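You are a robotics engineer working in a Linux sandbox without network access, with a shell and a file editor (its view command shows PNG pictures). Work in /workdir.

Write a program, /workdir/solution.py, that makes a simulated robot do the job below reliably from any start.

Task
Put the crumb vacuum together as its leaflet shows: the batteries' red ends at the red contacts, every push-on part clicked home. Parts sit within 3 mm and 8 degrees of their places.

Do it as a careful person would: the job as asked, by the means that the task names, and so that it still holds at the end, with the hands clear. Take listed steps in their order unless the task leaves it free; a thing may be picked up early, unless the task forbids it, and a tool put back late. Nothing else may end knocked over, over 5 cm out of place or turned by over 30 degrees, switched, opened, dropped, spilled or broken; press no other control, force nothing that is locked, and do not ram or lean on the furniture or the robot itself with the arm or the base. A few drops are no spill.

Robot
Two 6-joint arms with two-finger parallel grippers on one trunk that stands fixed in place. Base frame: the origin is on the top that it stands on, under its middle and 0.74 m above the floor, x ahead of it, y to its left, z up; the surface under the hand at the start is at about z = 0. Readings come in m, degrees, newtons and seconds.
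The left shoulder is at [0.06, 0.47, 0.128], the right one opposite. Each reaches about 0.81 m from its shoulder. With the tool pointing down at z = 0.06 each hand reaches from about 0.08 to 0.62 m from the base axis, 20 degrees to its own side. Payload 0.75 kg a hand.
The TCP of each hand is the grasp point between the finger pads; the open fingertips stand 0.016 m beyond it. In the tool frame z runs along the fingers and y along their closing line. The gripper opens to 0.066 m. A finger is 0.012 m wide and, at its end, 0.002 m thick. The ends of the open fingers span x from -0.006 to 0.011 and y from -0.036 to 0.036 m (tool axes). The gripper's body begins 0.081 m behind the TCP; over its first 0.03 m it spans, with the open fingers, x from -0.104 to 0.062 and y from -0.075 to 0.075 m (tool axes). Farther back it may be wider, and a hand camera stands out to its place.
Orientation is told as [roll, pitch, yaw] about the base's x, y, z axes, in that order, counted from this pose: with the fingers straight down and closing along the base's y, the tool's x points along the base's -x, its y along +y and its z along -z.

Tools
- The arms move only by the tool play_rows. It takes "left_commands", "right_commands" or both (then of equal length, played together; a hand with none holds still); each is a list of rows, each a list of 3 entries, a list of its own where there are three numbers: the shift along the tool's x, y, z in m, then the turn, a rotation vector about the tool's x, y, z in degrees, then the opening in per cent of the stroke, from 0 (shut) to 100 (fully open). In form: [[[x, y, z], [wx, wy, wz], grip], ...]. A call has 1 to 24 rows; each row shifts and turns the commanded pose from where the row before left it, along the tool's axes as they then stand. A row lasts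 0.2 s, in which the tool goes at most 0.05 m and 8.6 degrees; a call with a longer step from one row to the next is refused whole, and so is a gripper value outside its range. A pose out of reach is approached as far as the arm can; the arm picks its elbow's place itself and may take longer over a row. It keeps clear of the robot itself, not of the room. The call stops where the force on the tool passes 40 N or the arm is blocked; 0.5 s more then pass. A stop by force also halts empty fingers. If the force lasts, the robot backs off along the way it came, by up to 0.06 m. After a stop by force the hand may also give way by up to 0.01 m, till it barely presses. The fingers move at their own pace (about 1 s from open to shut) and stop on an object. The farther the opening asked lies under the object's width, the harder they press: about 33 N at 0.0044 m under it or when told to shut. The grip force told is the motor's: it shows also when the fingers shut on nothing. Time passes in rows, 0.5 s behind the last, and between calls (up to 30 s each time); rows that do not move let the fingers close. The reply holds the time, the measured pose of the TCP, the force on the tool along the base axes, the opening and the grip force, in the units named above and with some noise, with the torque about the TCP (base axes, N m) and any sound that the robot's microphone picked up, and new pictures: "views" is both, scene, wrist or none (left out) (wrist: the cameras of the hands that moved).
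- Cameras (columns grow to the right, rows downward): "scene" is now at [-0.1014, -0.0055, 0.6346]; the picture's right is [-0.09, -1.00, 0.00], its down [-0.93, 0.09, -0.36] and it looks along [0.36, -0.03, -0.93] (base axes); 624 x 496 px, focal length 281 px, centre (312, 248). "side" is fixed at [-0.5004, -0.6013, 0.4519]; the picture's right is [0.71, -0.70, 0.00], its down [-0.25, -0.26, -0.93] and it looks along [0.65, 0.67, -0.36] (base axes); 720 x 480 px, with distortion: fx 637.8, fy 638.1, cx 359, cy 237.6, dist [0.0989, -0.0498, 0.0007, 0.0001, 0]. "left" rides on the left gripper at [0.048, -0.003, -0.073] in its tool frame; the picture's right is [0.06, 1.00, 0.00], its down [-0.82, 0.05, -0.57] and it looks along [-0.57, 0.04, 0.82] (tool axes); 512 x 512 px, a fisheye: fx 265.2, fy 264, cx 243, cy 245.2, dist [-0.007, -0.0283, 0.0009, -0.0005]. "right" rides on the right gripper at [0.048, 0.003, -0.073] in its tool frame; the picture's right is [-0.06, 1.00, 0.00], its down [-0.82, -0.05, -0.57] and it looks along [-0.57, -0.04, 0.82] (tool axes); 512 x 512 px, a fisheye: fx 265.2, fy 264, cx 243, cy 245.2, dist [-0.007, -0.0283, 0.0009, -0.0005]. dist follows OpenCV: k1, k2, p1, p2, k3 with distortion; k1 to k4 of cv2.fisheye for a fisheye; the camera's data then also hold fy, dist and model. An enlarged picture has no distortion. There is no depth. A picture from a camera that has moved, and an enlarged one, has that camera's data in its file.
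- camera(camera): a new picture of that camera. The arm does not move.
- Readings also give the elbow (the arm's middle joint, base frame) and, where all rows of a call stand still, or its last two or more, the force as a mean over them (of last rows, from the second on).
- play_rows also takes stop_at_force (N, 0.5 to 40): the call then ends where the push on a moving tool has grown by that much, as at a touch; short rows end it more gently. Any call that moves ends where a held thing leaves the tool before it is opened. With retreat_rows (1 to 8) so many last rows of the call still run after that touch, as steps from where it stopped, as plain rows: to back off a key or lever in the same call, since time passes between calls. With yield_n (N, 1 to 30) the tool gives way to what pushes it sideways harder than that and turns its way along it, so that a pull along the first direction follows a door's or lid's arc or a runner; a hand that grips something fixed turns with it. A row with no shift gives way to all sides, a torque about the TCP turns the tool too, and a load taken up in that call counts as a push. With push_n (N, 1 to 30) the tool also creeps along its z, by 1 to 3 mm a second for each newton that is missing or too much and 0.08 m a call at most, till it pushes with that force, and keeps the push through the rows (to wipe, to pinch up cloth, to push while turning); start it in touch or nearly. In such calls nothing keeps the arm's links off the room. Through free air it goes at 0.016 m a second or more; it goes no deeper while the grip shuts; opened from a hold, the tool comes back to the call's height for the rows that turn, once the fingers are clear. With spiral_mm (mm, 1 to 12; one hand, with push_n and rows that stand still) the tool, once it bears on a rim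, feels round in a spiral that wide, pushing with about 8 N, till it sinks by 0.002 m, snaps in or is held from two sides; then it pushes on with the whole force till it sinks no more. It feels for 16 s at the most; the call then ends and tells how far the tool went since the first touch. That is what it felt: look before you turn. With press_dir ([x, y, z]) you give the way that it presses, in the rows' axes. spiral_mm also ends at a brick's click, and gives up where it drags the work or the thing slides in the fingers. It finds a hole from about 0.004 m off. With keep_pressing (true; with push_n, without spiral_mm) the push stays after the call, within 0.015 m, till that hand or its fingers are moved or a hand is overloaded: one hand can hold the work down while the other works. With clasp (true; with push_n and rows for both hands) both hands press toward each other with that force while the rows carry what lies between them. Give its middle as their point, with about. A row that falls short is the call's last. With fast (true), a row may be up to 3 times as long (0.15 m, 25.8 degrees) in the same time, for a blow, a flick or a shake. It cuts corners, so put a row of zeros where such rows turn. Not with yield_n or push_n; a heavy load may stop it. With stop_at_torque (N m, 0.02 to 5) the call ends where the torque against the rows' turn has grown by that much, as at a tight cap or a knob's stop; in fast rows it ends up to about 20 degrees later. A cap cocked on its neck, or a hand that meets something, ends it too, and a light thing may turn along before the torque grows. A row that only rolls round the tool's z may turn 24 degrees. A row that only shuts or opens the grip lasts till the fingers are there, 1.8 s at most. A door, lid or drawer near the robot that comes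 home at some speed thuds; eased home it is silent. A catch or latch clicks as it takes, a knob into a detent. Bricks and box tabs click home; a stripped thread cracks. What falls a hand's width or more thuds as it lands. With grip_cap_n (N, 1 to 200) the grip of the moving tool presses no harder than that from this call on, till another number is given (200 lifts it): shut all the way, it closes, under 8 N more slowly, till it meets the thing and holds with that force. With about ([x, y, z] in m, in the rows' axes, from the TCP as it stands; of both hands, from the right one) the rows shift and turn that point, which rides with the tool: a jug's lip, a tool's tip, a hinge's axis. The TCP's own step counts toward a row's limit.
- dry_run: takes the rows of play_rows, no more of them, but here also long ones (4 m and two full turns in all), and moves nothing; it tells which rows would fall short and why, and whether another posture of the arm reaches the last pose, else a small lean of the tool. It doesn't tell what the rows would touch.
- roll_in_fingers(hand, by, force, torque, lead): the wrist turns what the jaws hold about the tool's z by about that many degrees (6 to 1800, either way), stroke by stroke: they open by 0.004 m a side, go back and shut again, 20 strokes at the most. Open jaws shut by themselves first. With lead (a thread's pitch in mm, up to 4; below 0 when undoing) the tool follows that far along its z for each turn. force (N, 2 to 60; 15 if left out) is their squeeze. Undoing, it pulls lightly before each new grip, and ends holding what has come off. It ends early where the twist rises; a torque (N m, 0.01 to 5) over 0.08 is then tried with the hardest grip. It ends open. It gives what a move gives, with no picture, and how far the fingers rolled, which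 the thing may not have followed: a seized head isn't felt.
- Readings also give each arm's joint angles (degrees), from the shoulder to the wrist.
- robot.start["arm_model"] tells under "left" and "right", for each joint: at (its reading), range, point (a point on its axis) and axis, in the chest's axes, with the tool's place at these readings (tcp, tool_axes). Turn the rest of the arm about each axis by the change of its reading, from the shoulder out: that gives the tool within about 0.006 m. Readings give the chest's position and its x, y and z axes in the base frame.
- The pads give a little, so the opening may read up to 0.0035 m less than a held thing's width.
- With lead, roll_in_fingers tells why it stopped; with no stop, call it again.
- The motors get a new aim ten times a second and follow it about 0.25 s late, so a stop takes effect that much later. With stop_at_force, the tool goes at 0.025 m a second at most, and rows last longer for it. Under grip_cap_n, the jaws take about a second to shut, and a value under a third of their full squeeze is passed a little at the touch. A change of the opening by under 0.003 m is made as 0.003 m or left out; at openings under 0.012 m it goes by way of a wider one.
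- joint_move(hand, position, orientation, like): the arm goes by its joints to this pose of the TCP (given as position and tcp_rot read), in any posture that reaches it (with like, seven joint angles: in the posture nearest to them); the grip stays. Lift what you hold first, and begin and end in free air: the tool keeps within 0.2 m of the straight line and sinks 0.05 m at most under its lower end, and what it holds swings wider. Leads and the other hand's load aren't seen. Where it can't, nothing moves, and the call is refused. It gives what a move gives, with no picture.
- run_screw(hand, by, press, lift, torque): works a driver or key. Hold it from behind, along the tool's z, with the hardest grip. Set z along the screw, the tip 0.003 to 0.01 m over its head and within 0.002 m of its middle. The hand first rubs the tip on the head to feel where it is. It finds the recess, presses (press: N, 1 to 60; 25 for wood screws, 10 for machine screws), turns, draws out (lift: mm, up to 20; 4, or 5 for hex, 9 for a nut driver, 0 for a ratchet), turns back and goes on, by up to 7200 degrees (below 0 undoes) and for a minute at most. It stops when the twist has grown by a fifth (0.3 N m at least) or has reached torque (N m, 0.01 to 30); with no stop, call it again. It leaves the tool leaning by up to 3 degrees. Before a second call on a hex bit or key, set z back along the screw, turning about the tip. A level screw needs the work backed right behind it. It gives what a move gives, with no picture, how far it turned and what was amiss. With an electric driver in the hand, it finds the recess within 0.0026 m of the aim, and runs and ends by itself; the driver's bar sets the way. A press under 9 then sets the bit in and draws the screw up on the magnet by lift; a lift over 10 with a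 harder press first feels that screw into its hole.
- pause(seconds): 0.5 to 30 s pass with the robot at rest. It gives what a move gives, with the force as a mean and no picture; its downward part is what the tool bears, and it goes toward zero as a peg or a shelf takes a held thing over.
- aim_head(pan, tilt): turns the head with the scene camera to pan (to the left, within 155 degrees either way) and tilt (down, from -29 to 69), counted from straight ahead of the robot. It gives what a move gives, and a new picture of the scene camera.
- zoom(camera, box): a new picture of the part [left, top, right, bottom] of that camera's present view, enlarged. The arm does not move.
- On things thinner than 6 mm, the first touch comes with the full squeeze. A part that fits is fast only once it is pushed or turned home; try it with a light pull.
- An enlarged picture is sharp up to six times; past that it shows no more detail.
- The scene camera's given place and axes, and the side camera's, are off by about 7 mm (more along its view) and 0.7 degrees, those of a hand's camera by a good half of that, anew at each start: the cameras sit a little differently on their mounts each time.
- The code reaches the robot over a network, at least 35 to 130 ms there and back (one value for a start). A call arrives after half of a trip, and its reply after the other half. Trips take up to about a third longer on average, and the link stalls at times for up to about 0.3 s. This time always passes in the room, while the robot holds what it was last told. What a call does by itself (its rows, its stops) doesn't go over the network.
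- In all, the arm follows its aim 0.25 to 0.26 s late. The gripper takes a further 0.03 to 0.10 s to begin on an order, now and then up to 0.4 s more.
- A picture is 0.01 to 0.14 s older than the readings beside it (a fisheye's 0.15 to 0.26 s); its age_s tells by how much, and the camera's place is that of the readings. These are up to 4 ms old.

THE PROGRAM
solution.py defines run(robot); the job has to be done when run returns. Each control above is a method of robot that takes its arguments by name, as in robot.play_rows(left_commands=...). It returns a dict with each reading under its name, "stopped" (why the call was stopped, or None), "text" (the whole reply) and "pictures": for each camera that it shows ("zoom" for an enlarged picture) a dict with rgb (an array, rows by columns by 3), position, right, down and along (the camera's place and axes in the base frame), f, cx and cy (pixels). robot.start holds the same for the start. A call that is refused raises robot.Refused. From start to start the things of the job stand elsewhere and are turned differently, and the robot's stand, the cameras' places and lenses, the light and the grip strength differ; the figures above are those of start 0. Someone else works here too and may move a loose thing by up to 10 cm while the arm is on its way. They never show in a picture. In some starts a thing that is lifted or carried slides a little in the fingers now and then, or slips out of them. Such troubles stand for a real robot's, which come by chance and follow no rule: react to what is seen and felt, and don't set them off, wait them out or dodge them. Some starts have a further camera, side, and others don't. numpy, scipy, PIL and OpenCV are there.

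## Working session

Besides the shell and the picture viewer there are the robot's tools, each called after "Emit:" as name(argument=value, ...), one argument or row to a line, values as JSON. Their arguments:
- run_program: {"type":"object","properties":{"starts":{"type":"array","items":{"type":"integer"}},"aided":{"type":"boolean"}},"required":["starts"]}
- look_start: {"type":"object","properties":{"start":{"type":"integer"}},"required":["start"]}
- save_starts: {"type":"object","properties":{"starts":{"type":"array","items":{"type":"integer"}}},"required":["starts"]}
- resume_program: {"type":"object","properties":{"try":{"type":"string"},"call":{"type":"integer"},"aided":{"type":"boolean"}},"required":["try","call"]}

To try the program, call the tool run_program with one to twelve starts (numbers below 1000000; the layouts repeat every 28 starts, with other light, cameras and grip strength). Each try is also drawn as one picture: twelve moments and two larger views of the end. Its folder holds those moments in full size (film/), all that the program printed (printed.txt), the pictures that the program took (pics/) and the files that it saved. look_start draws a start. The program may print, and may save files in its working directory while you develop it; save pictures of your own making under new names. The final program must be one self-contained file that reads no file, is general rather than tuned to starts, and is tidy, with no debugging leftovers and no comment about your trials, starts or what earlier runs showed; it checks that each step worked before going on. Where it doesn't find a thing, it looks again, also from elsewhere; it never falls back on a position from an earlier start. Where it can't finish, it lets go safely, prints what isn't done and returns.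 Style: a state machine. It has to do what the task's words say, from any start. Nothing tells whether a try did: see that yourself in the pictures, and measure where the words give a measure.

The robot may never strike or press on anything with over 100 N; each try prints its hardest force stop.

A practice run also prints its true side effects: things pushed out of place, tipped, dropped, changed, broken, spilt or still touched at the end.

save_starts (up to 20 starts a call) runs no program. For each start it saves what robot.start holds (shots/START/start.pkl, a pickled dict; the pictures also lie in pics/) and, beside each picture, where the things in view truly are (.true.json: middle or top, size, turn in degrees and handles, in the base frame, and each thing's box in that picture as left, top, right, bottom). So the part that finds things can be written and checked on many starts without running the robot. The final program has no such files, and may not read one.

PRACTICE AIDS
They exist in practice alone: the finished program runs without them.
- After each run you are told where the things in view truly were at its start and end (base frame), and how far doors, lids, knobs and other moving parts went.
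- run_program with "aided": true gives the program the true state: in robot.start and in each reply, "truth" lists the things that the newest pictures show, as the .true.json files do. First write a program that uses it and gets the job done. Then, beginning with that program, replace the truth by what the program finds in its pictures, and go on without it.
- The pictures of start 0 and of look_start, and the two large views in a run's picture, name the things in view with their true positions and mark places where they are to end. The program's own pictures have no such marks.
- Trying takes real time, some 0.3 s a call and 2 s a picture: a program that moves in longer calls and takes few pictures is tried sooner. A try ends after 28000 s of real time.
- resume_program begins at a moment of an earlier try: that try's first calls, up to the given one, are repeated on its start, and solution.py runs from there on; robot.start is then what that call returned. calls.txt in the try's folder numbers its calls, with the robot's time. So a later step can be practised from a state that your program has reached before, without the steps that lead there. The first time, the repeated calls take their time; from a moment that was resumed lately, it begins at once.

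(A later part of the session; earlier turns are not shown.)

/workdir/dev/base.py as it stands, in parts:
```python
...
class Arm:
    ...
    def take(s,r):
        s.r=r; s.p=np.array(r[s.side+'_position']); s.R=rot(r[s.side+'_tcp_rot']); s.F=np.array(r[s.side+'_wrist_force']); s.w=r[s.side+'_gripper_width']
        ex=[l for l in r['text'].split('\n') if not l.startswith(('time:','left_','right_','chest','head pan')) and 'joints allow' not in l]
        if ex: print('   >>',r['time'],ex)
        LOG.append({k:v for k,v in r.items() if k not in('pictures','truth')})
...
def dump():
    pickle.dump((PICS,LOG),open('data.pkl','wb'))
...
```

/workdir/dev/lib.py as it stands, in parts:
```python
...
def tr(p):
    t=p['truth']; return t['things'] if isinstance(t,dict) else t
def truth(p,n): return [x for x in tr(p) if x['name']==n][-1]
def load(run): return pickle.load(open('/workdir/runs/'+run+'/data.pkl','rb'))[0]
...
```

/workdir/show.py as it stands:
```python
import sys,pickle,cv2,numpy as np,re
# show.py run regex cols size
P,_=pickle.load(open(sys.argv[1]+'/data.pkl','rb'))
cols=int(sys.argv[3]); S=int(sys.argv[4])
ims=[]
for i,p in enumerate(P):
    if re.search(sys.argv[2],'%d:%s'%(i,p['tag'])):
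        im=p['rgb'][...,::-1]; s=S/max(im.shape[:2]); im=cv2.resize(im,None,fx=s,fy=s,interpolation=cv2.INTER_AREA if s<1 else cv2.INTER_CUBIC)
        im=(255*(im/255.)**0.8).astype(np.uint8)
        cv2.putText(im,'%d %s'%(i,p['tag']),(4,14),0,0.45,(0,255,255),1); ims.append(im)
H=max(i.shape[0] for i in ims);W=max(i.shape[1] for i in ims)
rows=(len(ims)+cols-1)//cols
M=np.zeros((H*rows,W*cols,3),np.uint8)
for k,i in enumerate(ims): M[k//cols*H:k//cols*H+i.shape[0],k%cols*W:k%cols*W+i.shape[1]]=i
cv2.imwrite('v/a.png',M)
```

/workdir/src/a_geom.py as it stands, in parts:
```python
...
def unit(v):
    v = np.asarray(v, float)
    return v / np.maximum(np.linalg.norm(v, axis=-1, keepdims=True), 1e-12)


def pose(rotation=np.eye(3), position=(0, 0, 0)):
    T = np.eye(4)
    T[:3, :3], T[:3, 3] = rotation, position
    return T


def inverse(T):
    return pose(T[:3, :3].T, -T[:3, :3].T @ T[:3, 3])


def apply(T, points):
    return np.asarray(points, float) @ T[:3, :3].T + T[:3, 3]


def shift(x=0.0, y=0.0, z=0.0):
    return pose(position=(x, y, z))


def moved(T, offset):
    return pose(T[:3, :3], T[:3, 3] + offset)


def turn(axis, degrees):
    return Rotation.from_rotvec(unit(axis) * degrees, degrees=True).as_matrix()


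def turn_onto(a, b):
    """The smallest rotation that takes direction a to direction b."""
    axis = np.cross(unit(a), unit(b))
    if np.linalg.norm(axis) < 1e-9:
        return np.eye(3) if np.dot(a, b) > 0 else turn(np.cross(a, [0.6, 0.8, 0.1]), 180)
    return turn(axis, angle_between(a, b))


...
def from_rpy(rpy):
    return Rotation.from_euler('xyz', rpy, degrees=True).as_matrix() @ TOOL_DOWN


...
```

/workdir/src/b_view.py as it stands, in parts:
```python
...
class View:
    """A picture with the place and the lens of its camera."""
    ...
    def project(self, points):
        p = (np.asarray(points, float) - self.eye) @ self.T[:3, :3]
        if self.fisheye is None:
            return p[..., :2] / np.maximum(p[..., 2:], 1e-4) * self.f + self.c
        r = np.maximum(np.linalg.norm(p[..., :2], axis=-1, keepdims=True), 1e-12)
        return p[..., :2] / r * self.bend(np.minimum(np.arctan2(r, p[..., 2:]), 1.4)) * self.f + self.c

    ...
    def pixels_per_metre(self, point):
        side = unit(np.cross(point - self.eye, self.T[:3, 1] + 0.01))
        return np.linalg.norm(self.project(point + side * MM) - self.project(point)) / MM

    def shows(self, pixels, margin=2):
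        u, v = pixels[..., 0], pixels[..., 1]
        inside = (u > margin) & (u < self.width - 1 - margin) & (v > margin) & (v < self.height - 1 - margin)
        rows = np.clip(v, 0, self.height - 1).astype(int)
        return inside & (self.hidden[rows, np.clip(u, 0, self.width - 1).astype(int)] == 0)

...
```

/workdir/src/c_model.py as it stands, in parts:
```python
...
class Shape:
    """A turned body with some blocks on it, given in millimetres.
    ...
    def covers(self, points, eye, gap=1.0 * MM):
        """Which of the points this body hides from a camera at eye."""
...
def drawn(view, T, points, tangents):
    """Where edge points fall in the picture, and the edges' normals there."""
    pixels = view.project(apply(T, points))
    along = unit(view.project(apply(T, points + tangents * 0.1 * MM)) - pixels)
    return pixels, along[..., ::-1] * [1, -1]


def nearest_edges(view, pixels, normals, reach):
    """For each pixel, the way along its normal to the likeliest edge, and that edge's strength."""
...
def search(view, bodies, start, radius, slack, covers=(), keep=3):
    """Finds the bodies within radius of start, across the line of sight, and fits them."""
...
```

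View /workdir/v/a.png

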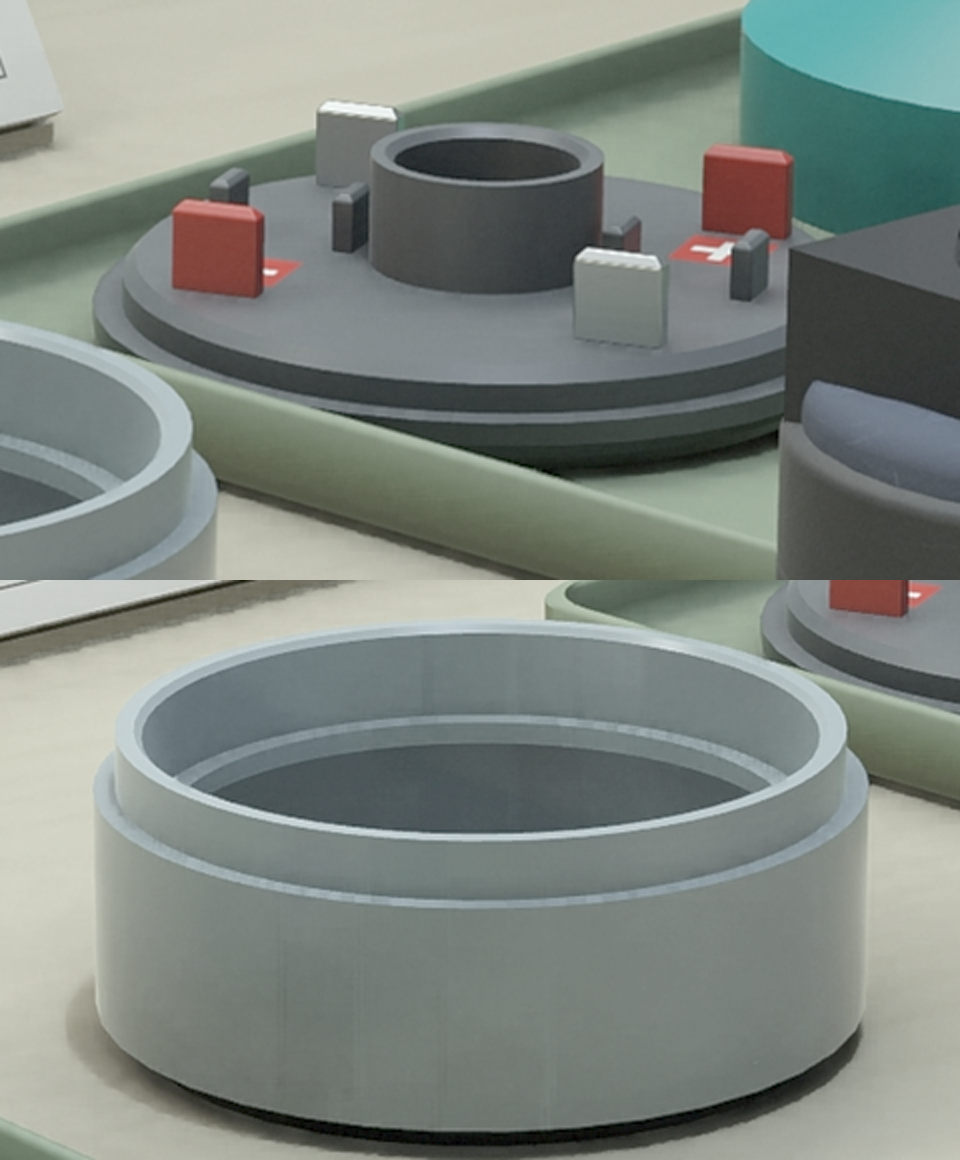

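```bash
cd /workdir; cat > src/d_parts.py <<'E'
POT = Shape([(8,0),(50,0),(52,3),(52,34),(49,34),(49,42),(46.3,42),(45.2,41),(45.2,30),(41.5,30),(41.5,26.5),(46,26.5),(46,3),(11,3),(11,18),(7.8,18)],
    rings=[(52,34),(49,34),(49,42),(46.3,42),(45.2,41),(45.2,30),(41.5,30),(41.5,26.5),(11,18),(7.8,18),(52,3)], sides=[(52,4,33)])
HOUSING = Shape([(49.5,0),(53,0),(53,32),(50.2,32),(49.1,31),(49.1,12),(16,12),(16,9),(49.5,9)],rings=[(53,32),(50.2,32),(49.1,31),(49.1,12),(53,0),(16,12),(16,9)],sides=[(53,1,31)])
DECK = Shape([(2.8,0),(48.6,0),(48.6,5.5),(53,5.5),(53,8.5),(49,8.5),(49,12.8),(47.2,14.5),(15.5,14.5),(15.5,29),(13.5,29),(12.4,28),(12.4,14.5),(2.8,14.5)],rings=[(53,5.5),(53,8.5),(49,8.5),(49,12.8),(47.2,14.5),(15.5,29),(13.5,29),(12.4,28),(2.8,14.5),(15.5,14.5)])
SHELL = Shape([(50,0),(53,0),(53,22),(21,38),(21,50),(13,50),(12,49),(12,38),(0,38),(0,34),(20,34),(50,20)],rings=[(53,22),(53,0),(21,38),(21,50),(13,50),(12,49),(12,38)],sides=[(53,1,21),(21,39,49)])
FILTER = Shape([(0,0),(44.5,0),(44.5,8),(39.7,8),(39.7,3),(0,3)],rings=[(44.5,8),(39.7,8),(39.7,3),(44.5,0)])
FAN = Shape([(2.8,0),(28,0),(28,2.5),(7,2.5),(7,17),(3.9,17),(2.8,16)],rings=[(28,2.5),(7,17),(3.9,17),(2.8,16),(28,0)])
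VALVE = Shape([(0,0),(15,0),(15,9),(14,10),(0,10)],rings=[(15,9),(15,0),(14,10)],sides=[(15,1,8)])
BUTTON = Shape([(0,0),(10,0),(11.5,1.5),(11.5,18.5),(10,20),(0,20)],rings=[(11.5,18.5),(10,20),(11.5,1.5)],sides=[(11.5,2,18)])
E
cat > dev/bundle.py <<'E'
exec(open('/workdir/dev/lib.py').read())
from scipy.optimize import least_squares
import copy
def bundle(shape,obs,gauge,iters=4):
    """obs: [view,T]; gauge: (ring index for r, ring index for z)"""
    rings=shape.rings.copy()
    for it in range(iters):
        data=[]
        for k,(v,T) in enumerate(obs):
            eye=apply(inverse(T),v.eye)
            for j,(r,z) in enumerate(rings):
                a=np.linspace(0,2*np.pi,int(max(24,r*v.pixels_per_metre(T[:3,3]))),endpoint=False)
                P=np.column_stack([r*np.cos(a),r*np.sin(a),z+0*a]); t=np.column_stack([-np.sin(a),np.cos(a),0*a])
                P0=np.column_stack([shape.rings[j,0]*np.cos(a),shape.rings[j,0]*np.sin(a),shape.rings[j,1]+0*a])
                ok=~shape.covers(P0,eye)&v.shows(v.project(apply(T,P)))
                if ok.sum()<3: continue
                u,n=drawn(v,T,P[ok],t[ok]); way,s=nearest_edges(v,u,n,2.5 if it<2 else 1.5); g=s>0.25
                data.append((k,j,a[ok][g],(u+way[:,None]*n)[g],n[g],np.sqrt(s[g]),ok.sum()))
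        def unpack(x):
            Ts=[pose(T[:3,:3]@Rotation.from_rotvec([x[5*k+3]*.01,x[5*k+4]*.01,0]).as_matrix(),T[:3,3]+x[5*k:5*k+3]*MM) for k,(v,T) in enumerate(obs)]
            return Ts,rings+x[5*len(obs):].reshape(-1,2)*MM
        def res(x):
            Ts,R=unpack(x); out=[]
            for k,j,a,goal,n,w,_ in data:
                out.append(w*((obs[k][0].project(apply(Ts[k],np.column_stack([R[j,0]*np.cos(a),R[j,0]*np.sin(a),R[j,1]+0*a])))-goal)*n).sum(1))
            d=x[5*len(obs):].reshape(-1,2)
            return np.concatenate(out+[d.ravel()*0.3,[d[gauge[0],0]*300,d[gauge[1],1]*300]])
        x=least_squares(res,np.zeros(5*len(obs)+rings.size),loss='cauchy',f_scale=0.5,max_nfev=8).x
        Ts,rings=unpack(x); obs=[(v,T) for (v,_),T in zip(obs,Ts)]
    for j in range(len(rings)):
        tot=sum(d[6] for d in data if d[1]==j); got=sum((d[5]**2).sum() for d in data if d[1]==j)
        print('   ',(shape.rings[j]*1e3).round(1),'->',(rings[j]*1e3).round(2),'seen %.2f'%(got/max(tot,1)))
    return obs
if __name__=='__main__':
  N={'dust pot':(POT,(0,2)),'fan housing':(HOUSING,(0,0)),'battery deck':(DECK,(1,5)),'top shell':(SHELL,(0,3)),'mesh filter':(FILTER,(0,0)),'fan wheel':(FAN,(0,1)),'inlet valve':(VALVE,(0,2)),'push button':(BUTTON,(0,1))}
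  D={r:load(r) for r in ('006_start0','006_start13')}
  poses=pickle.load(open('/workdir/dev/poses.pkl','rb')); out=[]
  for name,(S,g) in N.items():
    obs=[];ids=[]
    for run,i,n,T in poses:
        if n!=name: continue
        v=View(D[run][i]); B=[(S,np.eye(4))]; d=T[:3,3]+S.height*UP/2-v.eye
        f=max([search(v,B,moved(T,d*k),0.003,(10,10,10,3,0),keep=1) for k in (-.06,-.045,-.03,-.015,0,.015,.03,.045,.06)],key=lambda f:f.support)
        print(name,run,i,D[run][i]['tag'][:5],'%.2f'%f.support,end='; ') if 0 else None
        if f.support>0.35: obs.append((v,f.T)); ids.append((run,i,round(f.support,2)))
    print(name,[x[2] for x in ids])
    obs=bundle(S,obs,g)
    for (run,i,_),(v,T) in zip(ids,obs):
        out.append((run,i,name,T))
        if D[run][i]['tag'][:2] in('sc','si'):
            t=truth(D[run][i],name); c=np.array(t['centre']); c[2]=t['foot_top_z'][0]; print('     %s %s range err %.1f'%(run[-2:],D[run][i]['tag'][:4],1e3*(np.linalg.norm(T[:3,3]-v.eye)-np.linalg.norm(c-v.eye))),end='')
    print()
  pickle.dump(out,open('/workdir/dev/poses2.pkl','wb'))
E
time python3 dev/bundle.py
```

```text
dust pot [0.76, 0.7, 0.6, 0.65, 0.37, 0.72, 0.66, 0.63, 0.73, 0.58]
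    [52. 34.] -> [52. 34.] seen 0.86
    [49. 34.] -> [48.94 34.01] seen 0.87
    [49. 42.] -> [49.04 42.  ] seen 0.84
    [46.3 42. ] -> [46.39 42.07] seen 0.85
    [45.2 41. ] -> [45.36 40.99] seen 0.91
    [45.2 30. ] -> [45.45 29.07] seen 0.77
    [41.5 30. ] -> [41.81 29.08] seen 0.88
    [41.5 26.5] -> [41.81 26.02] seen 0.98
    [11. 18.] -> [11.09 17.97] seen 0.82
    [ 7.8 18. ] -> [ 7.7 18.1] seen 0.94
    [52.  3.] -> [51.49  2.72] seen 0.83
     t0 scen range err 4.5     t0 side range err -0.8     13 scen range err 0.2     13 side range err -0.7
fan housing [0.69, 0.56, 0.6, 0.63, 0.69, 0.78, 0.65, 0.75, 0.65]
    [53. 32.] -> [52.99 32.  ] seen 0.93
    [50.2 32. ] -> [50.25 32.03] seen 0.66
    [49.1 31. ] -> [49.27 30.94] seen 0.84
    [49.1 12. ] -> [49.31 11.96] seen 0.74
    [53.  0.] -> [52.89 -0.06] seen 0.73
    [16. 12.] -> [15.71 11.97] seen 0.78
    [16.  9.] -> [15.99  8.63] seen 0.68
     t0 scen range err 3.9     t0 side range err 0.2     13 scen range err -0.4     13 side range err 2.0
battery deck [0.77, 0.67, 0.71, 0.81, 0.71, 0.77, 0.44, 0.74, 0.81, 0.71]
    [53.   5.5] -> [52.92  4.77] seen 0.86
    [53.   8.5] -> [53.    7.85] seen 0.89
    [49.   8.5] -> [49.05  7.96] seen 0.91
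    [49.  12.8] -> [49.06 11.88] seen 0.91
    [47.2 14.5] -> [47.25 13.93] seen 0.88
    [15.5 29. ] -> [15.7 29. ] seen 0.78
    [13.5 29. ] -> [13.76 29.08] seen 0.99
    [12.4 28. ] -> [12.53 27.77] seen 0.97
    [ 2.8 14.5] -> [ 2.82 13.97] seen 1.00
    [15.5 14.5] -> [15.61 13.94] seen 0.94
     t0 scen range err 9.4     t0 side range err 5.8     13 scen range err 5.4     13 side range err 5.7
top shell [0.87, 0.86, 0.82, 0.9, 0.88, 0.88, 0.48, 0.85, 0.9, 0.9]
    [53. 22.] -> [53.   21.84] seen 0.97
    [53.  0.] -> [52.94 -0.13] seen 0.86
    [21. 38.] -> [20.91 37.82] seen 0.87
    [21. 50.] -> [21.09 50.  ] seen 0.90
    [13. 50.] -> [12.96 50.11] seen 0.92
    [12. 49.] -> [11.97 48.97] seen 0.95
    [12. 38.] -> [12.05 37.98] seen 0.94
     t0 scen range err 8.1     t0 side range err 4.1     13 scen range err 6.3     13 side range err 5.4
mesh filter [0.9, 0.61, 0.8, 0.47, 0.78, 0.92, 0.88, 0.81, 0.84, 0.79]
    [44.5  8. ] -> [44.56  8.07] seen 0.97
    [39.7  8. ] -> [39.7   8.04] seen 0.92
    [39.7  3. ] -> [39.81  3.28] seen 0.88
    [44.5  0. ] -> [44.36  0.21] seen 0.86
     t0 scen range err 0.3     t0 side range err -5.9     13 scen range err -4.5     13 side range err -4.2
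fan wheel [0.88, 0.67, 0.72, 0.79, 0.87, 0.68, 0.74, 0.81]
    [28.   2.5] -> [28.    2.92] seen 0.93
    [ 7. 17.] -> [ 7.08 17.  ] seen 0.96
    [ 3.9 17. ] -> [ 3.9  17.11] seen 0.94
    [ 2.8 16. ] -> [ 2.85 16.01] seen 1.00
    [28.  0.] -> [27.84 -0.01] seen 0.99
     t0 scen range err 3.8     t0 side range err 1.5     13 scen range err 0.3     13 side range err 2.7
inlet valve [0.76, 0.75, 0.72, 0.76, 0.83, 0.93, 0.78, 0.88]
    [15.  9.] -> [15.    8.83] seen 1.00
    [15.  0.] -> [14.91 -0.2 ] seen 0.91
    [14. 10.] -> [13.99 10.  ] seen 0.90
     t0 scen range err 11.6     t0 side range err 13.2     13 scen range err 8.8     13 side range err 14.5
push button [0.69, 0.81, 0.81, 0.8, 0.67, 0.7, 0.81, 0.79]
    [11.5 18.5] -> [11.5  18.46] seen 0.99
    [10. 20.] -> [ 9.97 20.  ] seen 0.71
    [11.5  1.5] -> [11.5   1.32] seen 0.83
     t0 scen range err 6.9     t0 side range err 4.7     13 scen range err 6.4     13 side range err 5.0
real	2m8.330s
user	2m25.078s
sys	0m1.436s
```

```bash
cd /workdir; cat > src/d_parts.py <<'E'
POT = Shape([(7.7,0),(49,0),(52,3),(52,34),(49,34),(49,42),(46.4,42),(45.4,41),(45.4,29),(41.8,29),(41.8,26),(48,26),(48,3),(11.1,3),(11.1,18),(7.7,18)],
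    rings=[(52,34),(49,34),(49,42),(46.4,42),(45.4,41),(45.4,29),(41.8,29),(41.8,26),(11.1,18),(7.7,18)], sides=[(52,4,33)])
HOUSING = Shape([(49.3,0),(53,0),(53,32),(50.3,32),(49.3,31),(49.3,12),(15.8,12),(15.8,8.6),(49.3,8.6)],rings=[(53,32),(50.3,32),(49.3,31),(49.3,12),(53,0),(15.8,12)],sides=[(53,1,31)])
DECK = Shape([(2.8,11),(45,11),(45,0),(48.8,0),(48.8,4.9),(52.8,4.9),(52.8,7.9),(48.9,7.9),(48.9,11.9),(47.1,13.9),(15.6,13.9),(15.6,28.9),(13.7,28.9),(12.5,27.7),(12.5,13.9),(2.8,13.9)],rings=[(52.8,4.9),(52.8,7.9),(48.9,7.9),(48.9,11.9),(47.1,13.9),(15.6,28.9),(13.7,28.9),(12.5,27.7),(2.8,13.9),(15.6,13.9)])
SHELL = Shape([(49.3,0),(52.8,0),(52.8,21.8),(20.9,37.8),(20.9,49.9),(12.9,49.9),(11.9,48.9),(11.9,37.9),(0,37.9),(0,34),(20,34),(49.3,20)],rings=[(52.8,21.8),(52.8,0),(20.9,37.8),(20.9,49.9),(12.9,49.9),(11.9,48.9),(11.9,37.9)],sides=[(52.8,1,21),(20.9,39,49)])
FILTER = Shape([(0,0),(44.7,0),(44.7,8),(39.8,8),(39.8,3.2),(0,3.2)],rings=[(44.7,8),(39.8,8),(39.8,3.2),(44.7,0)])
FAN = Shape([(2.85,0),(27.9,0),(27.9,3),(7.05,3),(7.05,17),(3.9,17),(2.85,16)],rings=[(27.9,3),(7.05,17),(3.9,17),(2.85,16),(27.9,0)])
VALVE = Shape([(11.4,0),(14.8,0),(14.8,8.8),(13.8,10),(0,10),(0,7),(11.4,7)],rings=[(14.8,8.8),(14.8,0),(13.8,10)],sides=[(14.8,1,8)])
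BUTTON = Shape([(0,0),(10,0),(11.45,1.4),(11.45,18.5),(9.95,20),(0,20)],rings=[(11.45,18.5),(9.95,20),(11.45,1.4)],sides=[(11.45,2,18)])
E
cat > dev/t3.py <<'E'
exec(open('/workdir/dev/lib.py').read())
B=[(POT,np.eye(4))]
for run in sys.argv[1:]:
  last=None
  for i,p in enumerate(load(run)):
    if not p['tag'].startswith('kin'): continue
    try: t=truth(p,'dust pot')
    except: continue
    c=np.array(t['centre']); c[2]=0; v=View(p); v.hidden[cv2.dilate((v.colour.max(2)<20).astype(np.uint8),np.ones((5,5)))>0]=1
    T0=pose(position=c); d=unit(c+0.03*UP-v.eye)
    f=max([search(v,B,moved(T0,d*k),0.02,(15,15,15,4,0),keep=2) for k in (-.012,-.006,0,.006,.012)],key=lambda f:f.support)
    f=fit(v,B,f.T,(10,10,10,5,0))
    rd=p['reading']; s=p['side']; tcp=np.array(rd[s+'_position'])
    # true = E * read
    Rr=turn_onto(f.T[:3,2],UP); e=c+Rr@(tcp-f.T[:3,3])-tcp
    print(s[0],'%-26s'%p['tag'],'%.2f'%f.support,'pot err',((f.T[:3,3]-c)*1000).round(1),'tilt',np.degrees(f.T[:2,2]).round(1),'tcp err',(e*1e3).round(1),'q',rd[s+'_joint angles'])
E
python3 dev/t3.py 007_start1 | cut -c1-150
```

```text
l kin yaw 0                  0.62 pot err [-1.9 -0.8 -4.3] tilt [-0.4 -0.1] tcp err [2.5 1.  4.2] q [74.4, 31.0, 0.0, 71.5, 0.1, 78.2, 74.3]
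l kin yaw -45                0.64 pot err [-2.7  3.5 -4. ] tilt [-0.1 -0.7] tcp err [ 2.8 -2.3  4. ] q [74.5, 31.2, 0.0, 71.2, 0.1, 78.4, 30.1]
l kin yaw -90                0.69 pot err [ 0.1  7.1 -4.1] tilt [-0.4 -1.1] tcp err [ 0.4 -5.3  4.2] q [74.6, 31.2, 0.0, 71.2, -0.2, 78.3, -14.7]
l kin yaw -135               0.66 pot err [ 4.9  7.6 -4.3] tilt [-0.9 -1.1] tcp err [-3.4 -5.8  4.4] q [74.6, 31.2, 0.0, 71.5, -0.2, 78.0, -59.7]
l kin yaw -45                0.64 pot err [-2.6  3.2 -4.3] tilt [-0.2 -0.7] tcp err [ 3.  -2.   4.3] q [74.6, 31.3, 0.0, 71.7, 0.1, 78.1, 29.5]
l kin yaw 45                 0.65 pot err [ 1.4 -3.8 -4.1] tilt [-0.4  0.2] tcp err [-0.6  3.5  4.1] q [74.6, 31.3, 0.0, 71.1, 0.2, 78.4, 119.2]
l kin yaw 0                  0.62 pot err [-2.1 -0.8 -4.1] tilt [-0.2 -0.2] tcp err [2.5 1.2 4.1] q [74.6, 31.3, 0.0, 71.1, 0.0, 78.5, 74.9]
l kin d [0, 0.04, 0]         0.58 pot err [-4.6 -1.1 -4.6] tilt [-0.4 -0.3] tcp err [5.3 1.5 4.3] q [73.6, 23.8, 0.0, 84.1, 0.0, 73.1, 73.7]
l kin d [0, -0.04, 0]        0.58 pot err [ 0.5 -1.2 -4.1] tilt [-0.3 -0.4] tcp err [0.  2.  4.4] q [75.7, 40.1, 0.0, 55.4, 0.0, 85.2, 75.7]
l kin d [-0.04, 0, 0]        0.64 pot err [-1.9 -4.  -4.1] tilt [-0.5 -0.3] tcp err [2.7 4.4 4.4] q [79.2, 29.7, 0.0, 74.4, 0.0, 77.1, 79.2]
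l kin d [0.03, 0, 0]         0.68 pot err [-2.1  0.7 -5. ] tilt [-0.3 -0.4] tcp err [ 2.7 -0.1  4.8] q [71.5, 32.8, 0.0, 68.3, 0.0, 79.6, 71.8]
l kin d [0, 0, 0.05]         0.64 pot err [-2.3 -0.7 -4.3] tilt [ 0.2 -0.4] tcp err [1.8 1.6 4.3] q [74.6, 31.0, 0.0, 63.8, 0.0, 87.2, 74.5]
l kin d [0, 0, 0.1]          0.67 pot err [-2.2 -1.  -5.2] tilt [ 0.5 -0. ] tcp err [0.6 1.1 5.2] q [74.6, 31.3, 0.0, 53.6, 0.0, 96.9, 74.5]
l kin d [0, 0, -0.02]        0.46 pot err [-3.2 -1.1 -5. ] tilt [1.2 0.3] tcp err [1.6 0.8 5.1] q [74.6, 32.0, 0.0, 73.8, 0.0, 74.9, 74.6]
l kin d [0, 0, 0]            0.61 pot err [-2.2 -1.  -4.1] tilt [-0.2 -0.2] tcp err [2.5 1.3 4.1] q [74.6, 31.5, 0.0, 71.6, 0.0, 78.1, 74.6]
l kin o [0, 20, 0]           0.61 pot err [-3.2 -2.9 -3.1] tilt [0.  0.8] tcp err [3.1 1.6 3.1] q [67.5, 36.3, 0.0, 64.5, 18.3, 87.8, 65.6]
l kin o [0, -20, 0]          0.71 pot err [-0.7  0.7 -5. ] tilt [-0.4 -1.5] tcp err [1.3 1.6 4.9] q [82.4, 29.3, 0.0, 77.4, -20.4, 72.9, 88.1]
l kin o [15, 0, 0]           0.62 pot err [-3.3 -1.  -4.3] tilt [ 0.6 -0.3] tcp err [2.3 1.5 4.3] q [76.4, 43.8, 0.0, 50.1, -3.8, 101.3, 76.1]
l kin o [-15, 0, 0]          0.61 pot err [-1.1 -0.9 -4.5] tilt [-1.2 -0.3] tcp err [3.  1.3 4.5] q [73.2, 22.2, 0.0, 87.7, 5.2, 56.9, 71.0]
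l kin o [0, 0, 0]            0.60 pot err [-2.1 -1.3 -4.3] tilt [-0.3 -0.2] tcp err [2.6 1.7 4.2] q [74.7, 31.2, 0.0, 70.9, 0.0, 78.6, 74.5]
l kin s 0 3                  0.61 pot err [-1.9 -1.  -3.8] tilt [-0.3 -0.2] tcp err [2.4 1.3 3.8] q [74.7, 31.2, 0.0, 71.1, 0.0, 78.4, 74.5]
l kin s 0 3                  0.61 pot err [-1.9 -1.1 -3.8] tilt [-0.3 -0.2] tcp err [2.3 1.4 3.8] q [74.6, 31.3, 0.0, 71.1, 0.0, 78.4, 74.5]
l kin s 0 3                  0.63 pot err [-2.  -0.7 -3.8] tilt [-0.2 -0.2] tcp err [2.4 1.  3.8] q [74.2, 31.6, 0.0, 71.0, 0.0, 78.7, 74.2]
l kin s 0 3                  0.65 pot err [-2.2 -0.6 -4.1] tilt [-0.1 -0.2] tcp err [2.4 0.9 4.1] q [73.9, 31.8, 0.0, 70.9, 0.0, 78.8, 73.8]
l kin s 0 -3                 0.65 pot err [-2.2 -0.5 -4.1] tilt [-0.1 -0.2] tcp err [2.4 0.8 4.1] q [73.9, 31.8, 0.0, 70.9, 0.0, 78.8, 73.8]
l kin s 0 -3                 0.64 pot err [-2.3 -0.5 -4.1] tilt [-0.1 -0.1] tcp err [2.5 0.7 4.1] q [73.9, 31.8, 0.0, 70.9, 0.0, 78.8, 73.8]
l kin s 0 -3                 0.63 pot err [-2.3 -0.7 -4. ] tilt [-0.2 -0.2] tcp err [2.6 1.  4. ] q [74.2, 31.8, 0.0, 71.0, 0.0, 78.5, 74.0]
l kin s 0 -3                 0.62 pot err [-2.1 -0.9 -4.1] tilt [-0.2 -0.2] tcp err [2.4 1.2 4.1] q [74.5, 31.8, 0.0, 71.0, 0.0, 78.5, 74.3]
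l kin s 1 3                  0.63 pot err [-2.6 -0.9 -4. ] tilt [-0.1 -0.2] tcp err [2.7 1.1 4. ] q [74.5, 31.8, 0.0, 72.0, -0.1, 78.1, 74.4]
l kin s 1 3                  0.44 pot err [-2.1 -1.2 -4.9] tilt [ 2.6 -0.4] tcp err [-1.7  1.8  4.9] q [74.5, 31.4, 0.0, 73.2, -0.1, 77.6, 74.4]
l kin s 1 3                  0.65 pot err [-3.  -1.1 -4.1] tilt [-0.1 -0.2] tcp err [3.2 1.4 4.1] q [74.5, 30.9, 0.0, 74.1, -0.1, 77.2, 74.4]
l kin s 1 3                  0.63 pot err [-3.1 -0.9 -3.9] tilt [-0.2 -0.3] tcp err [3.4 1.2 3.8] q [74.5, 30.2, 0.0, 75.2, -0.1, 76.9, 74.4]
l kin s 1 -3                 0.63 pot err [-3.  -1.1 -4. ] tilt [-0.2 -0.3] tcp err [3.3 1.4 3.9] q [74.5, 30.2, 0.0, 75.2, -0.1, 77.0, 74.4]
l kin s 1 -3                 0.61 pot err [-3. -1. -4.] tilt [-0.1 -0.2] tcp err [3.1 1.4 4. ] q [74.5, 30.2, 0.0, 74.1, -0.1, 77.3, 74.4]
l kin s 1 -3                 0.61 pot err [-2.3 -1.1 -4. ] tilt [-0.2 -0.1] tcp err [2.6 1.2 4. ] q [74.5, 30.5, 0.0, 73.1, -0.1, 77.8, 74.4]
l kin s 1 -3                 0.63 pot err [-2.5 -0.9 -4. ] tilt [-0.2 -0.3] tcp err [2.8 1.4 3.9] q [74.5, 31.1, 0.0, 72.1, -0.1, 78.3, 74.4]
r kin yaw 0                  0.51 pot err [ 0.5 -3.7 -4.8] tilt [ 2.2 -0.4] tcp err [-4.2  4.3  4.8] q [73.7, 27.2, 0.0, 77.8, 0.1, 75.6, 73.4]
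r kin yaw 45                 0.50 pot err [ 0.6 -2.2 -3.9] tilt [1.8 0. ] tcp err [-3.5  2.1  3.9] q [73.9, 27.2, 0.0, 78.1, 0.0, 75.5, 29.5]
r kin yaw 90                 0.53 pot err [-1.2 -0.9 -4. ] tilt [2.  0.2] tcp err [-2.1  0.7  4.1] q [73.9, 27.3, 0.0, 77.6, -0.1, 75.9, -15.3]
r kin yaw 135                0.54 pot err [-3.5 -1.1 -3.9] tilt [ 1.8 -0.1] tcp err [0.6 1.3 4. ] q [73.9, 27.4, 0.0, 77.5, -0.1, 76.0, -60.5]
r kin yaw 45                 0.50 pot err [ 0.5 -1.9 -3.4] tilt [1.9 0. ] tcp err [-3.6  1.9  3.4] q [73.9, 27.4, 0.0, 77.5, 0.1, 76.0, 28.6]
r kin yaw -45                0.51 pot err [-0.3 -5.5 -3.7] tilt [ 1.9 -0.5] tcp err [-2.7  6.3  3.7] q [74.0, 27.4, 0.0, 78.1, 0.1, 75.4, 118.8]
r kin yaw 0                  0.52 pot err [ 0.3 -4.2 -3.9] tilt [ 2.5 -0.4] tcp err [-4.4  4.8  3.8] q [74.0, 27.4, 0.0, 77.3, 0.1, 76.0, 74.5]
r kin d [0, 0.04, 0]         0.49 pot err [-1.7 -4.  -4.1] tilt [ 2.4 -0.3] tcp err [-2.3  4.5  3.9] q [75.2, 35.5, 0.0, 63.7, 0.1, 81.7, 75.0]
r kin d [0, -0.04, 0]        0.47 pot err [ 2.7 -4.6 -3.7] tilt [ 2.2 -0.6] tcp err [-6.4  5.5  3.8] q [72.8, 19.9, 0.0, 89.6, 0.1, 71.4, 73.0]
r kin d [-0.04, 0, 0]        0.51 pot err [ 0.6 -7.7 -5.9] tilt [ 1.8 -0.3] tcp err [-3.6  8.1  4.6] q [78.8, 25.3, 0.0, 80.7, 0.1, 74.8, 78.6]
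r kin d [0.03, 0, 0]         0.56 pot err [ 0.6 -2.  -2.5] tilt [ 2.5 -0.6] tcp err [-4.8  3.   3.6] q [70.9, 29.0, 0.0, 74.6, 0.1, 77.2, 71.1]
r kin d [0, 0, 0.05]         0.54 pot err [-1.3 -3.6 -2.9] tilt [ 2.7 -0.2] tcp err [-5.2  4.2  2.9] q [73.9, 26.4, 0.0, 70.7, 0.1, 84.6, 73.8]
r kin d [0, 0, 0.1]          0.58 pot err [-3.8 -3.6 -3. ] tilt [ 3.  -0.1] tcp err [-5.9  4.   3. ] q [73.9, 26.4, 0.0, 61.8, 0.1, 93.8, 73.9]
r kin d [0, 0, -0.02]        0.50 pot err [ 1.6 -4.2 -4.2] tilt [ 2.2 -0.3] tcp err [-4.5  4.7  4. ] q [74.0, 28.3, 0.0, 79.6, 0.1, 72.9, 73.9]
r kin d [0, 0, 0]            0.51 pot err [ 0.5 -4.3 -4.3] tilt [ 2.4 -0.5] tcp err [-4.3  5.   4.2] q [74.0, 27.5, 0.0, 77.6, 0.1, 76.1, 73.9]
r kin o [0, 20, 0]           0.55 pot err [-1.2 -3.8 -2.5] tilt [3.6 0.2] tcp err [-4.6  3.5  2.4] q [66.5, 32.5, 0.0, 71.3, 18.2, 85.4, 63.8]
r kin o [0, -20, 0]          0.54 pot err [ 3.  -5.3 -5.2] tilt [ 2.  -0.9] tcp err [-6.2  6.8  5. ] q [82.1, 25.1, 0.0, 84.1, -20.6, 70.1, 88.6]
r kin o [15, 0, 0]           0.46 pot err [ 0.6 -3.4 -3.7] tilt [ 2.6 -0.3] tcp err [-4.9  3.9  3.5] q [72.3, 18.4, 0.0, 93.2, 5.3, 55.3, 70.1]
r kin o [-15, 0, 0]          0.47 pot err [ 1.1 -4.9 -3. ] tilt [ 2.  -0.3] tcp err [-4.4  5.5  3. ] q [75.3, 38.3, 0.0, 59.9, -3.6, 96.9, 75.2]
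r kin o [0, 0, 0]            0.51 pot err [ 0.8 -4.5 -3.9] tilt [ 2.4 -0.3] tcp err [-4.5  5.1  3.6] q [74.3, 27.9, 0.0, 77.6, 0.0, 76.0, 74.5]
r kin s 0 3                  0.49 pot err [ 0.9 -4.4 -3.1] tilt [ 2.4 -0.4] tcp err [-4.6  5.   3. ] q [74.0, 27.9, 0.0, 77.6, 0.0, 76.1, 74.2]
r kin s 0 3                  0.52 pot err [ 1.1 -4.2 -3.1] tilt [ 2.4 -0.2] tcp err [-4.8  4.5  3.1] q [73.6, 27.9, 0.0, 77.6, 0.0, 76.3, 73.8]
r kin s 0 3                  0.51 pot err [ 1.5 -4.2 -3. ] tilt [ 2.2 -0.3] tcp err [-4.9  4.6  3.1] q [73.3, 27.9, 0.0, 77.6, 0.0, 76.3, 73.5]
r kin s 0 3                  0.52 pot err [ 1.1 -3.7 -2.7] tilt [ 2.5 -0.4] tcp err [-5.   4.4  2.9] q [72.9, 27.9, 0.0, 77.4, 0.0, 76.3, 73.1]
r kin s 0 -3                 0.52 pot err [ 0.9 -3.7 -2.6] tilt [ 2.6 -0.3] tcp err [-5.1  4.2  2.9] q [72.9, 27.9, 0.0, 77.4, 0.0, 76.2, 73.1]
r kin s 0 -3                 0.51 pot err [ 0.8 -3.7 -2.9] tilt [ 2.4 -0.3] tcp err [-4.5  4.1  3.1] q [73.1, 27.9, 0.0, 77.4, 0.0, 76.1, 73.1]
r kin s 0 -3                 0.52 pot err [ 0.6 -4.1 -2.6] tilt [ 2.4 -0.3] tcp err [-4.3  4.6  2.7] q [73.5, 27.9, 0.0, 77.6, 0.0, 76.0, 73.5]
r kin s 0 -3                 0.51 pot err [ 0.2 -4.3 -3.1] tilt [ 2.4 -0.3] tcp err [-3.9  4.7  3.1] q [73.8, 27.9, 0.0, 77.7, 0.0, 75.9, 73.8]
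r kin s 1 3                  0.51 pot err [ 0.4 -4.3 -2.8] tilt [ 2.5 -0.2] tcp err [-4.2  4.5  2.7] q [74.0, 27.9, 0.0, 77.5, 0.0, 76.3, 74.0]
r kin s 1 3                  0.50 pot err [ 0.6 -4.3 -3. ] tilt [ 2.3 -0.2] tcp err [-4.3  4.6  2.9] q [74.0, 28.2, 0.0, 76.8, 0.0, 76.5, 74.0]
r kin s 1 3                  0.50 pot err [ 0.3 -4.  -3.7] tilt [ 2.4 -0.2] tcp err [-4.1  4.4  3.6] q [74.1, 28.9, 0.0, 75.7, 0.0, 77.0, 74.2]
r kin s 1 3                  0.49 pot err [-0.  -3.9 -2.9] tilt [ 2.6 -0.5] tcp err [-4.   4.7  2.8] q [74.2, 29.4, 0.0, 74.8, 0.0, 77.1, 74.2]
r kin s 1 -3                 0.50 pot err [ 0.1 -4.1 -3.1] tilt [ 2.5 -0.3] tcp err [-4.1  4.6  3. ] q [74.2, 29.4, 0.0, 74.8, 0.0, 77.0, 74.2]
r kin s 1 -3                 0.50 pot err [ 0.4 -4.6 -3.3] tilt [ 2.3 -0.3] tcp err [-3.9  5.1  3.1] q [74.2, 29.4, 0.0, 75.6, 0.0, 76.7, 74.2]
r kin s 1 -3                 0.49 pot err [ 0.4 -5.2 -2.9] tilt [ 2.5 -0.2] tcp err [-4.   5.5  2.7] q [74.2, 29.2, 0.0, 76.7, 0.0, 76.2, 74.2]
r kin s 1 -3                 0.49 pot err [ 0.9 -4.7 -2.4] tilt [ 2.4 -0.4] tcp err [-4.3  5.3  2.2] q [74.2, 28.6, 0.0, 77.8, 0.0, 75.7, 74.2]
```

```bash
cd /workdir; python3 show.py runs/007_start1 '^(0|1|4|5|8|9):|other zoom' 3 520
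```

```text
(no output)
```

View /workdir/v/a.png

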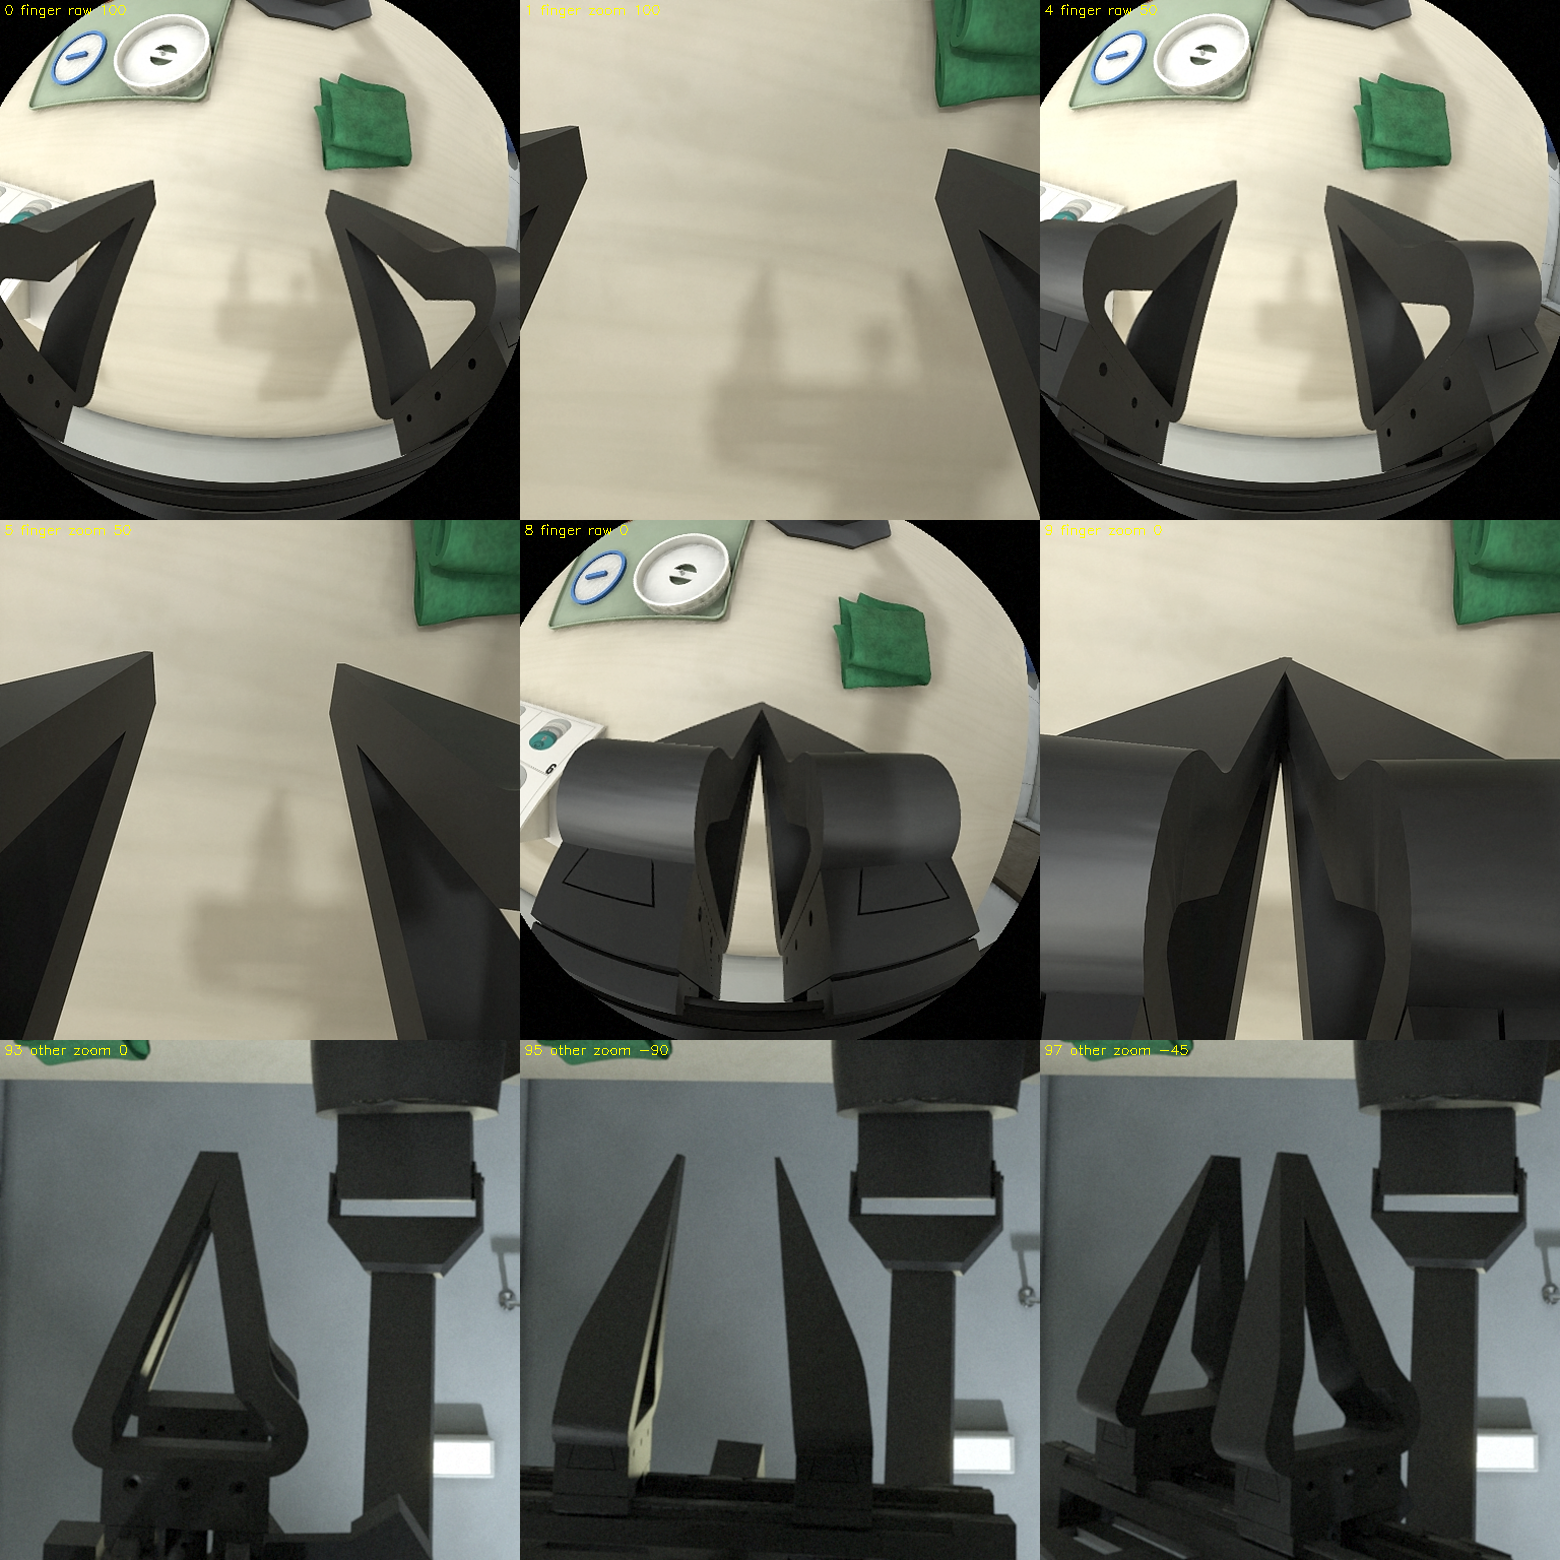

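```bash
cd /workdir; cat > dev/t4.py <<'E'
exec(open('/workdir/dev/lib.py').read())
N={'dust pot':POT,'fan housing':HOUSING,'battery deck':DECK,'top shell':SHELL,'mesh filter':FILTER,'fan wheel':FAN}
out=[]
for run in ('007_start0','007_start1','007_start2','006_start0','006_start13'):
  for i,p in enumerate(load(run)):
    if not p['tag'].startswith(('kin','raw','finger raw 100')) or p['tag'].startswith('kin s') and i%2: continue
    v=View(p); v.hidden[cv2.dilate((v.colour.max(2)<20).astype(np.uint8),np.ones((5,5)))>0]=1
    for t in tr(p):
      if t['name'] not in N: continue
      B=[(N[t['name']],np.eye(4))]
      c=np.array(t['centre']); c[2]=t['foot_top_z'][0]
      if np.linalg.norm(c-v.eye)>0.3 or not v.shows(v.project(c),30): continue
      T0=pose(position=c); d=unit(c+0.03*UP-v.eye)
      f=max([search(v,B,moved(T0,d*k),0.025,(15,15,15,4,0),keep=2) for k in (-.012,-.004,.004,.012)],key=lambda f:f.support)
      f=fit(v,B,f.T,(10,10,10,5,0))
      if f.support>0.45 and f.count>80: out.append((run,i,p['side'],t['name'],c,f.T,f.support,p['reading'],v.T,p['cmd']))
pickle.dump(out,open('/workdir/dev/kin.pkl','wb')); print(len(out))
E
time python3 dev/t4.py
cat > dev/t5.py <<'E'
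exec(open('/workdir/dev/lib.py').read())
from scipy.optimize import least_squares
O=pickle.load(open('/workdir/dev/kin.pkl','rb'))
def twists(am,q):
    T=shift(z=0.128); out=[]
    for j in range(7):
        a=np.array(am['axis'][j]); 
        if not a.any(): continue
        p=np.array(am['point'][j]); out.append((T[:3,:3]@unit(a),apply(T,p)))
        R=turn(a,q[j]-am['at'][j]); T=T@pose(R,p-R@p)
    return out
for run in sorted({o[0] for o in O}):
  am=pickle.load(open('/workdir/shots/%s/start.pkl'%run.split('start')[1],'rb'))['arm_model']
  for side in ('left','right'):
    obs=[o for o in O if o[0]==run and o[2]==side]
    pre=[(twists(am[side],o[7][side+'_joint angles']),pose(from_rpy(o[7][side+'_tcp_rot']),o[7][side+'_position'])) for o in obs]
    names=sorted({(o[3],tuple(o[4])) for o in obs})
    for mode in ('joint','joint+sag','joint+tool'):
      def res(x,raw=False):
        r=[]
        for o,(tw,H) in zip(obs,pre):
            E=np.eye(4)
            for j,(a,p) in enumerate(tw):
                tau=np.cross(apply(H,[0,0,-0.12])-p,-UP)@a
                R=turn(a,x[j]+(x[12+j]*tau/0.3 if mode=='joint+sag' else 0)); E=E@pose(R,p-R@p)
            C=inverse(H)@o[8]; M=pose(Rotation.from_rotvec(x[9:12],degrees=True).as_matrix(),x[6:9]*MM)
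            X=pose(Rotation.from_rotvec(x[12:15],degrees=True).as_matrix()) if mode=='joint+tool' else np.eye(4)
            T=E@H@X@C@M@inverse(o[8])@o[5]
            k=names.index((o[3],tuple(o[4]))); r.append(np.r_[(T[:3,3]-o[4])/MM-x[18+3*k:21+3*k],np.degrees(T[:2,2])])
        if raw: return np.array(r)
        return np.concatenate([np.ravel(r)*2,x[:6]/3,x[6:9]/3,x[9:12]/0.4,x[12:18]/3,x[18:]/0.4])
      s=least_squares(res,np.zeros(18+3*len(names)),loss='cauchy',f_scale=1.5); r=res(s.x,True)
      print(run,side[0],'%-10s'%mode,len(obs),'med',np.median(abs(r),0).round(2),'dq',s.x[:6].round(1),'cam',s.x[6:12].round(1),s.x[12:18].round(1) if mode!='joint' else '')
E
time python3 dev/t5.py
```

```text
325
Still running in the background as job /tmp/bash_jobs.1000/e0ce36225eb1 (pid 1863).
real	5m2.749s
user	5m6.860s
sys	0m11.195s
```

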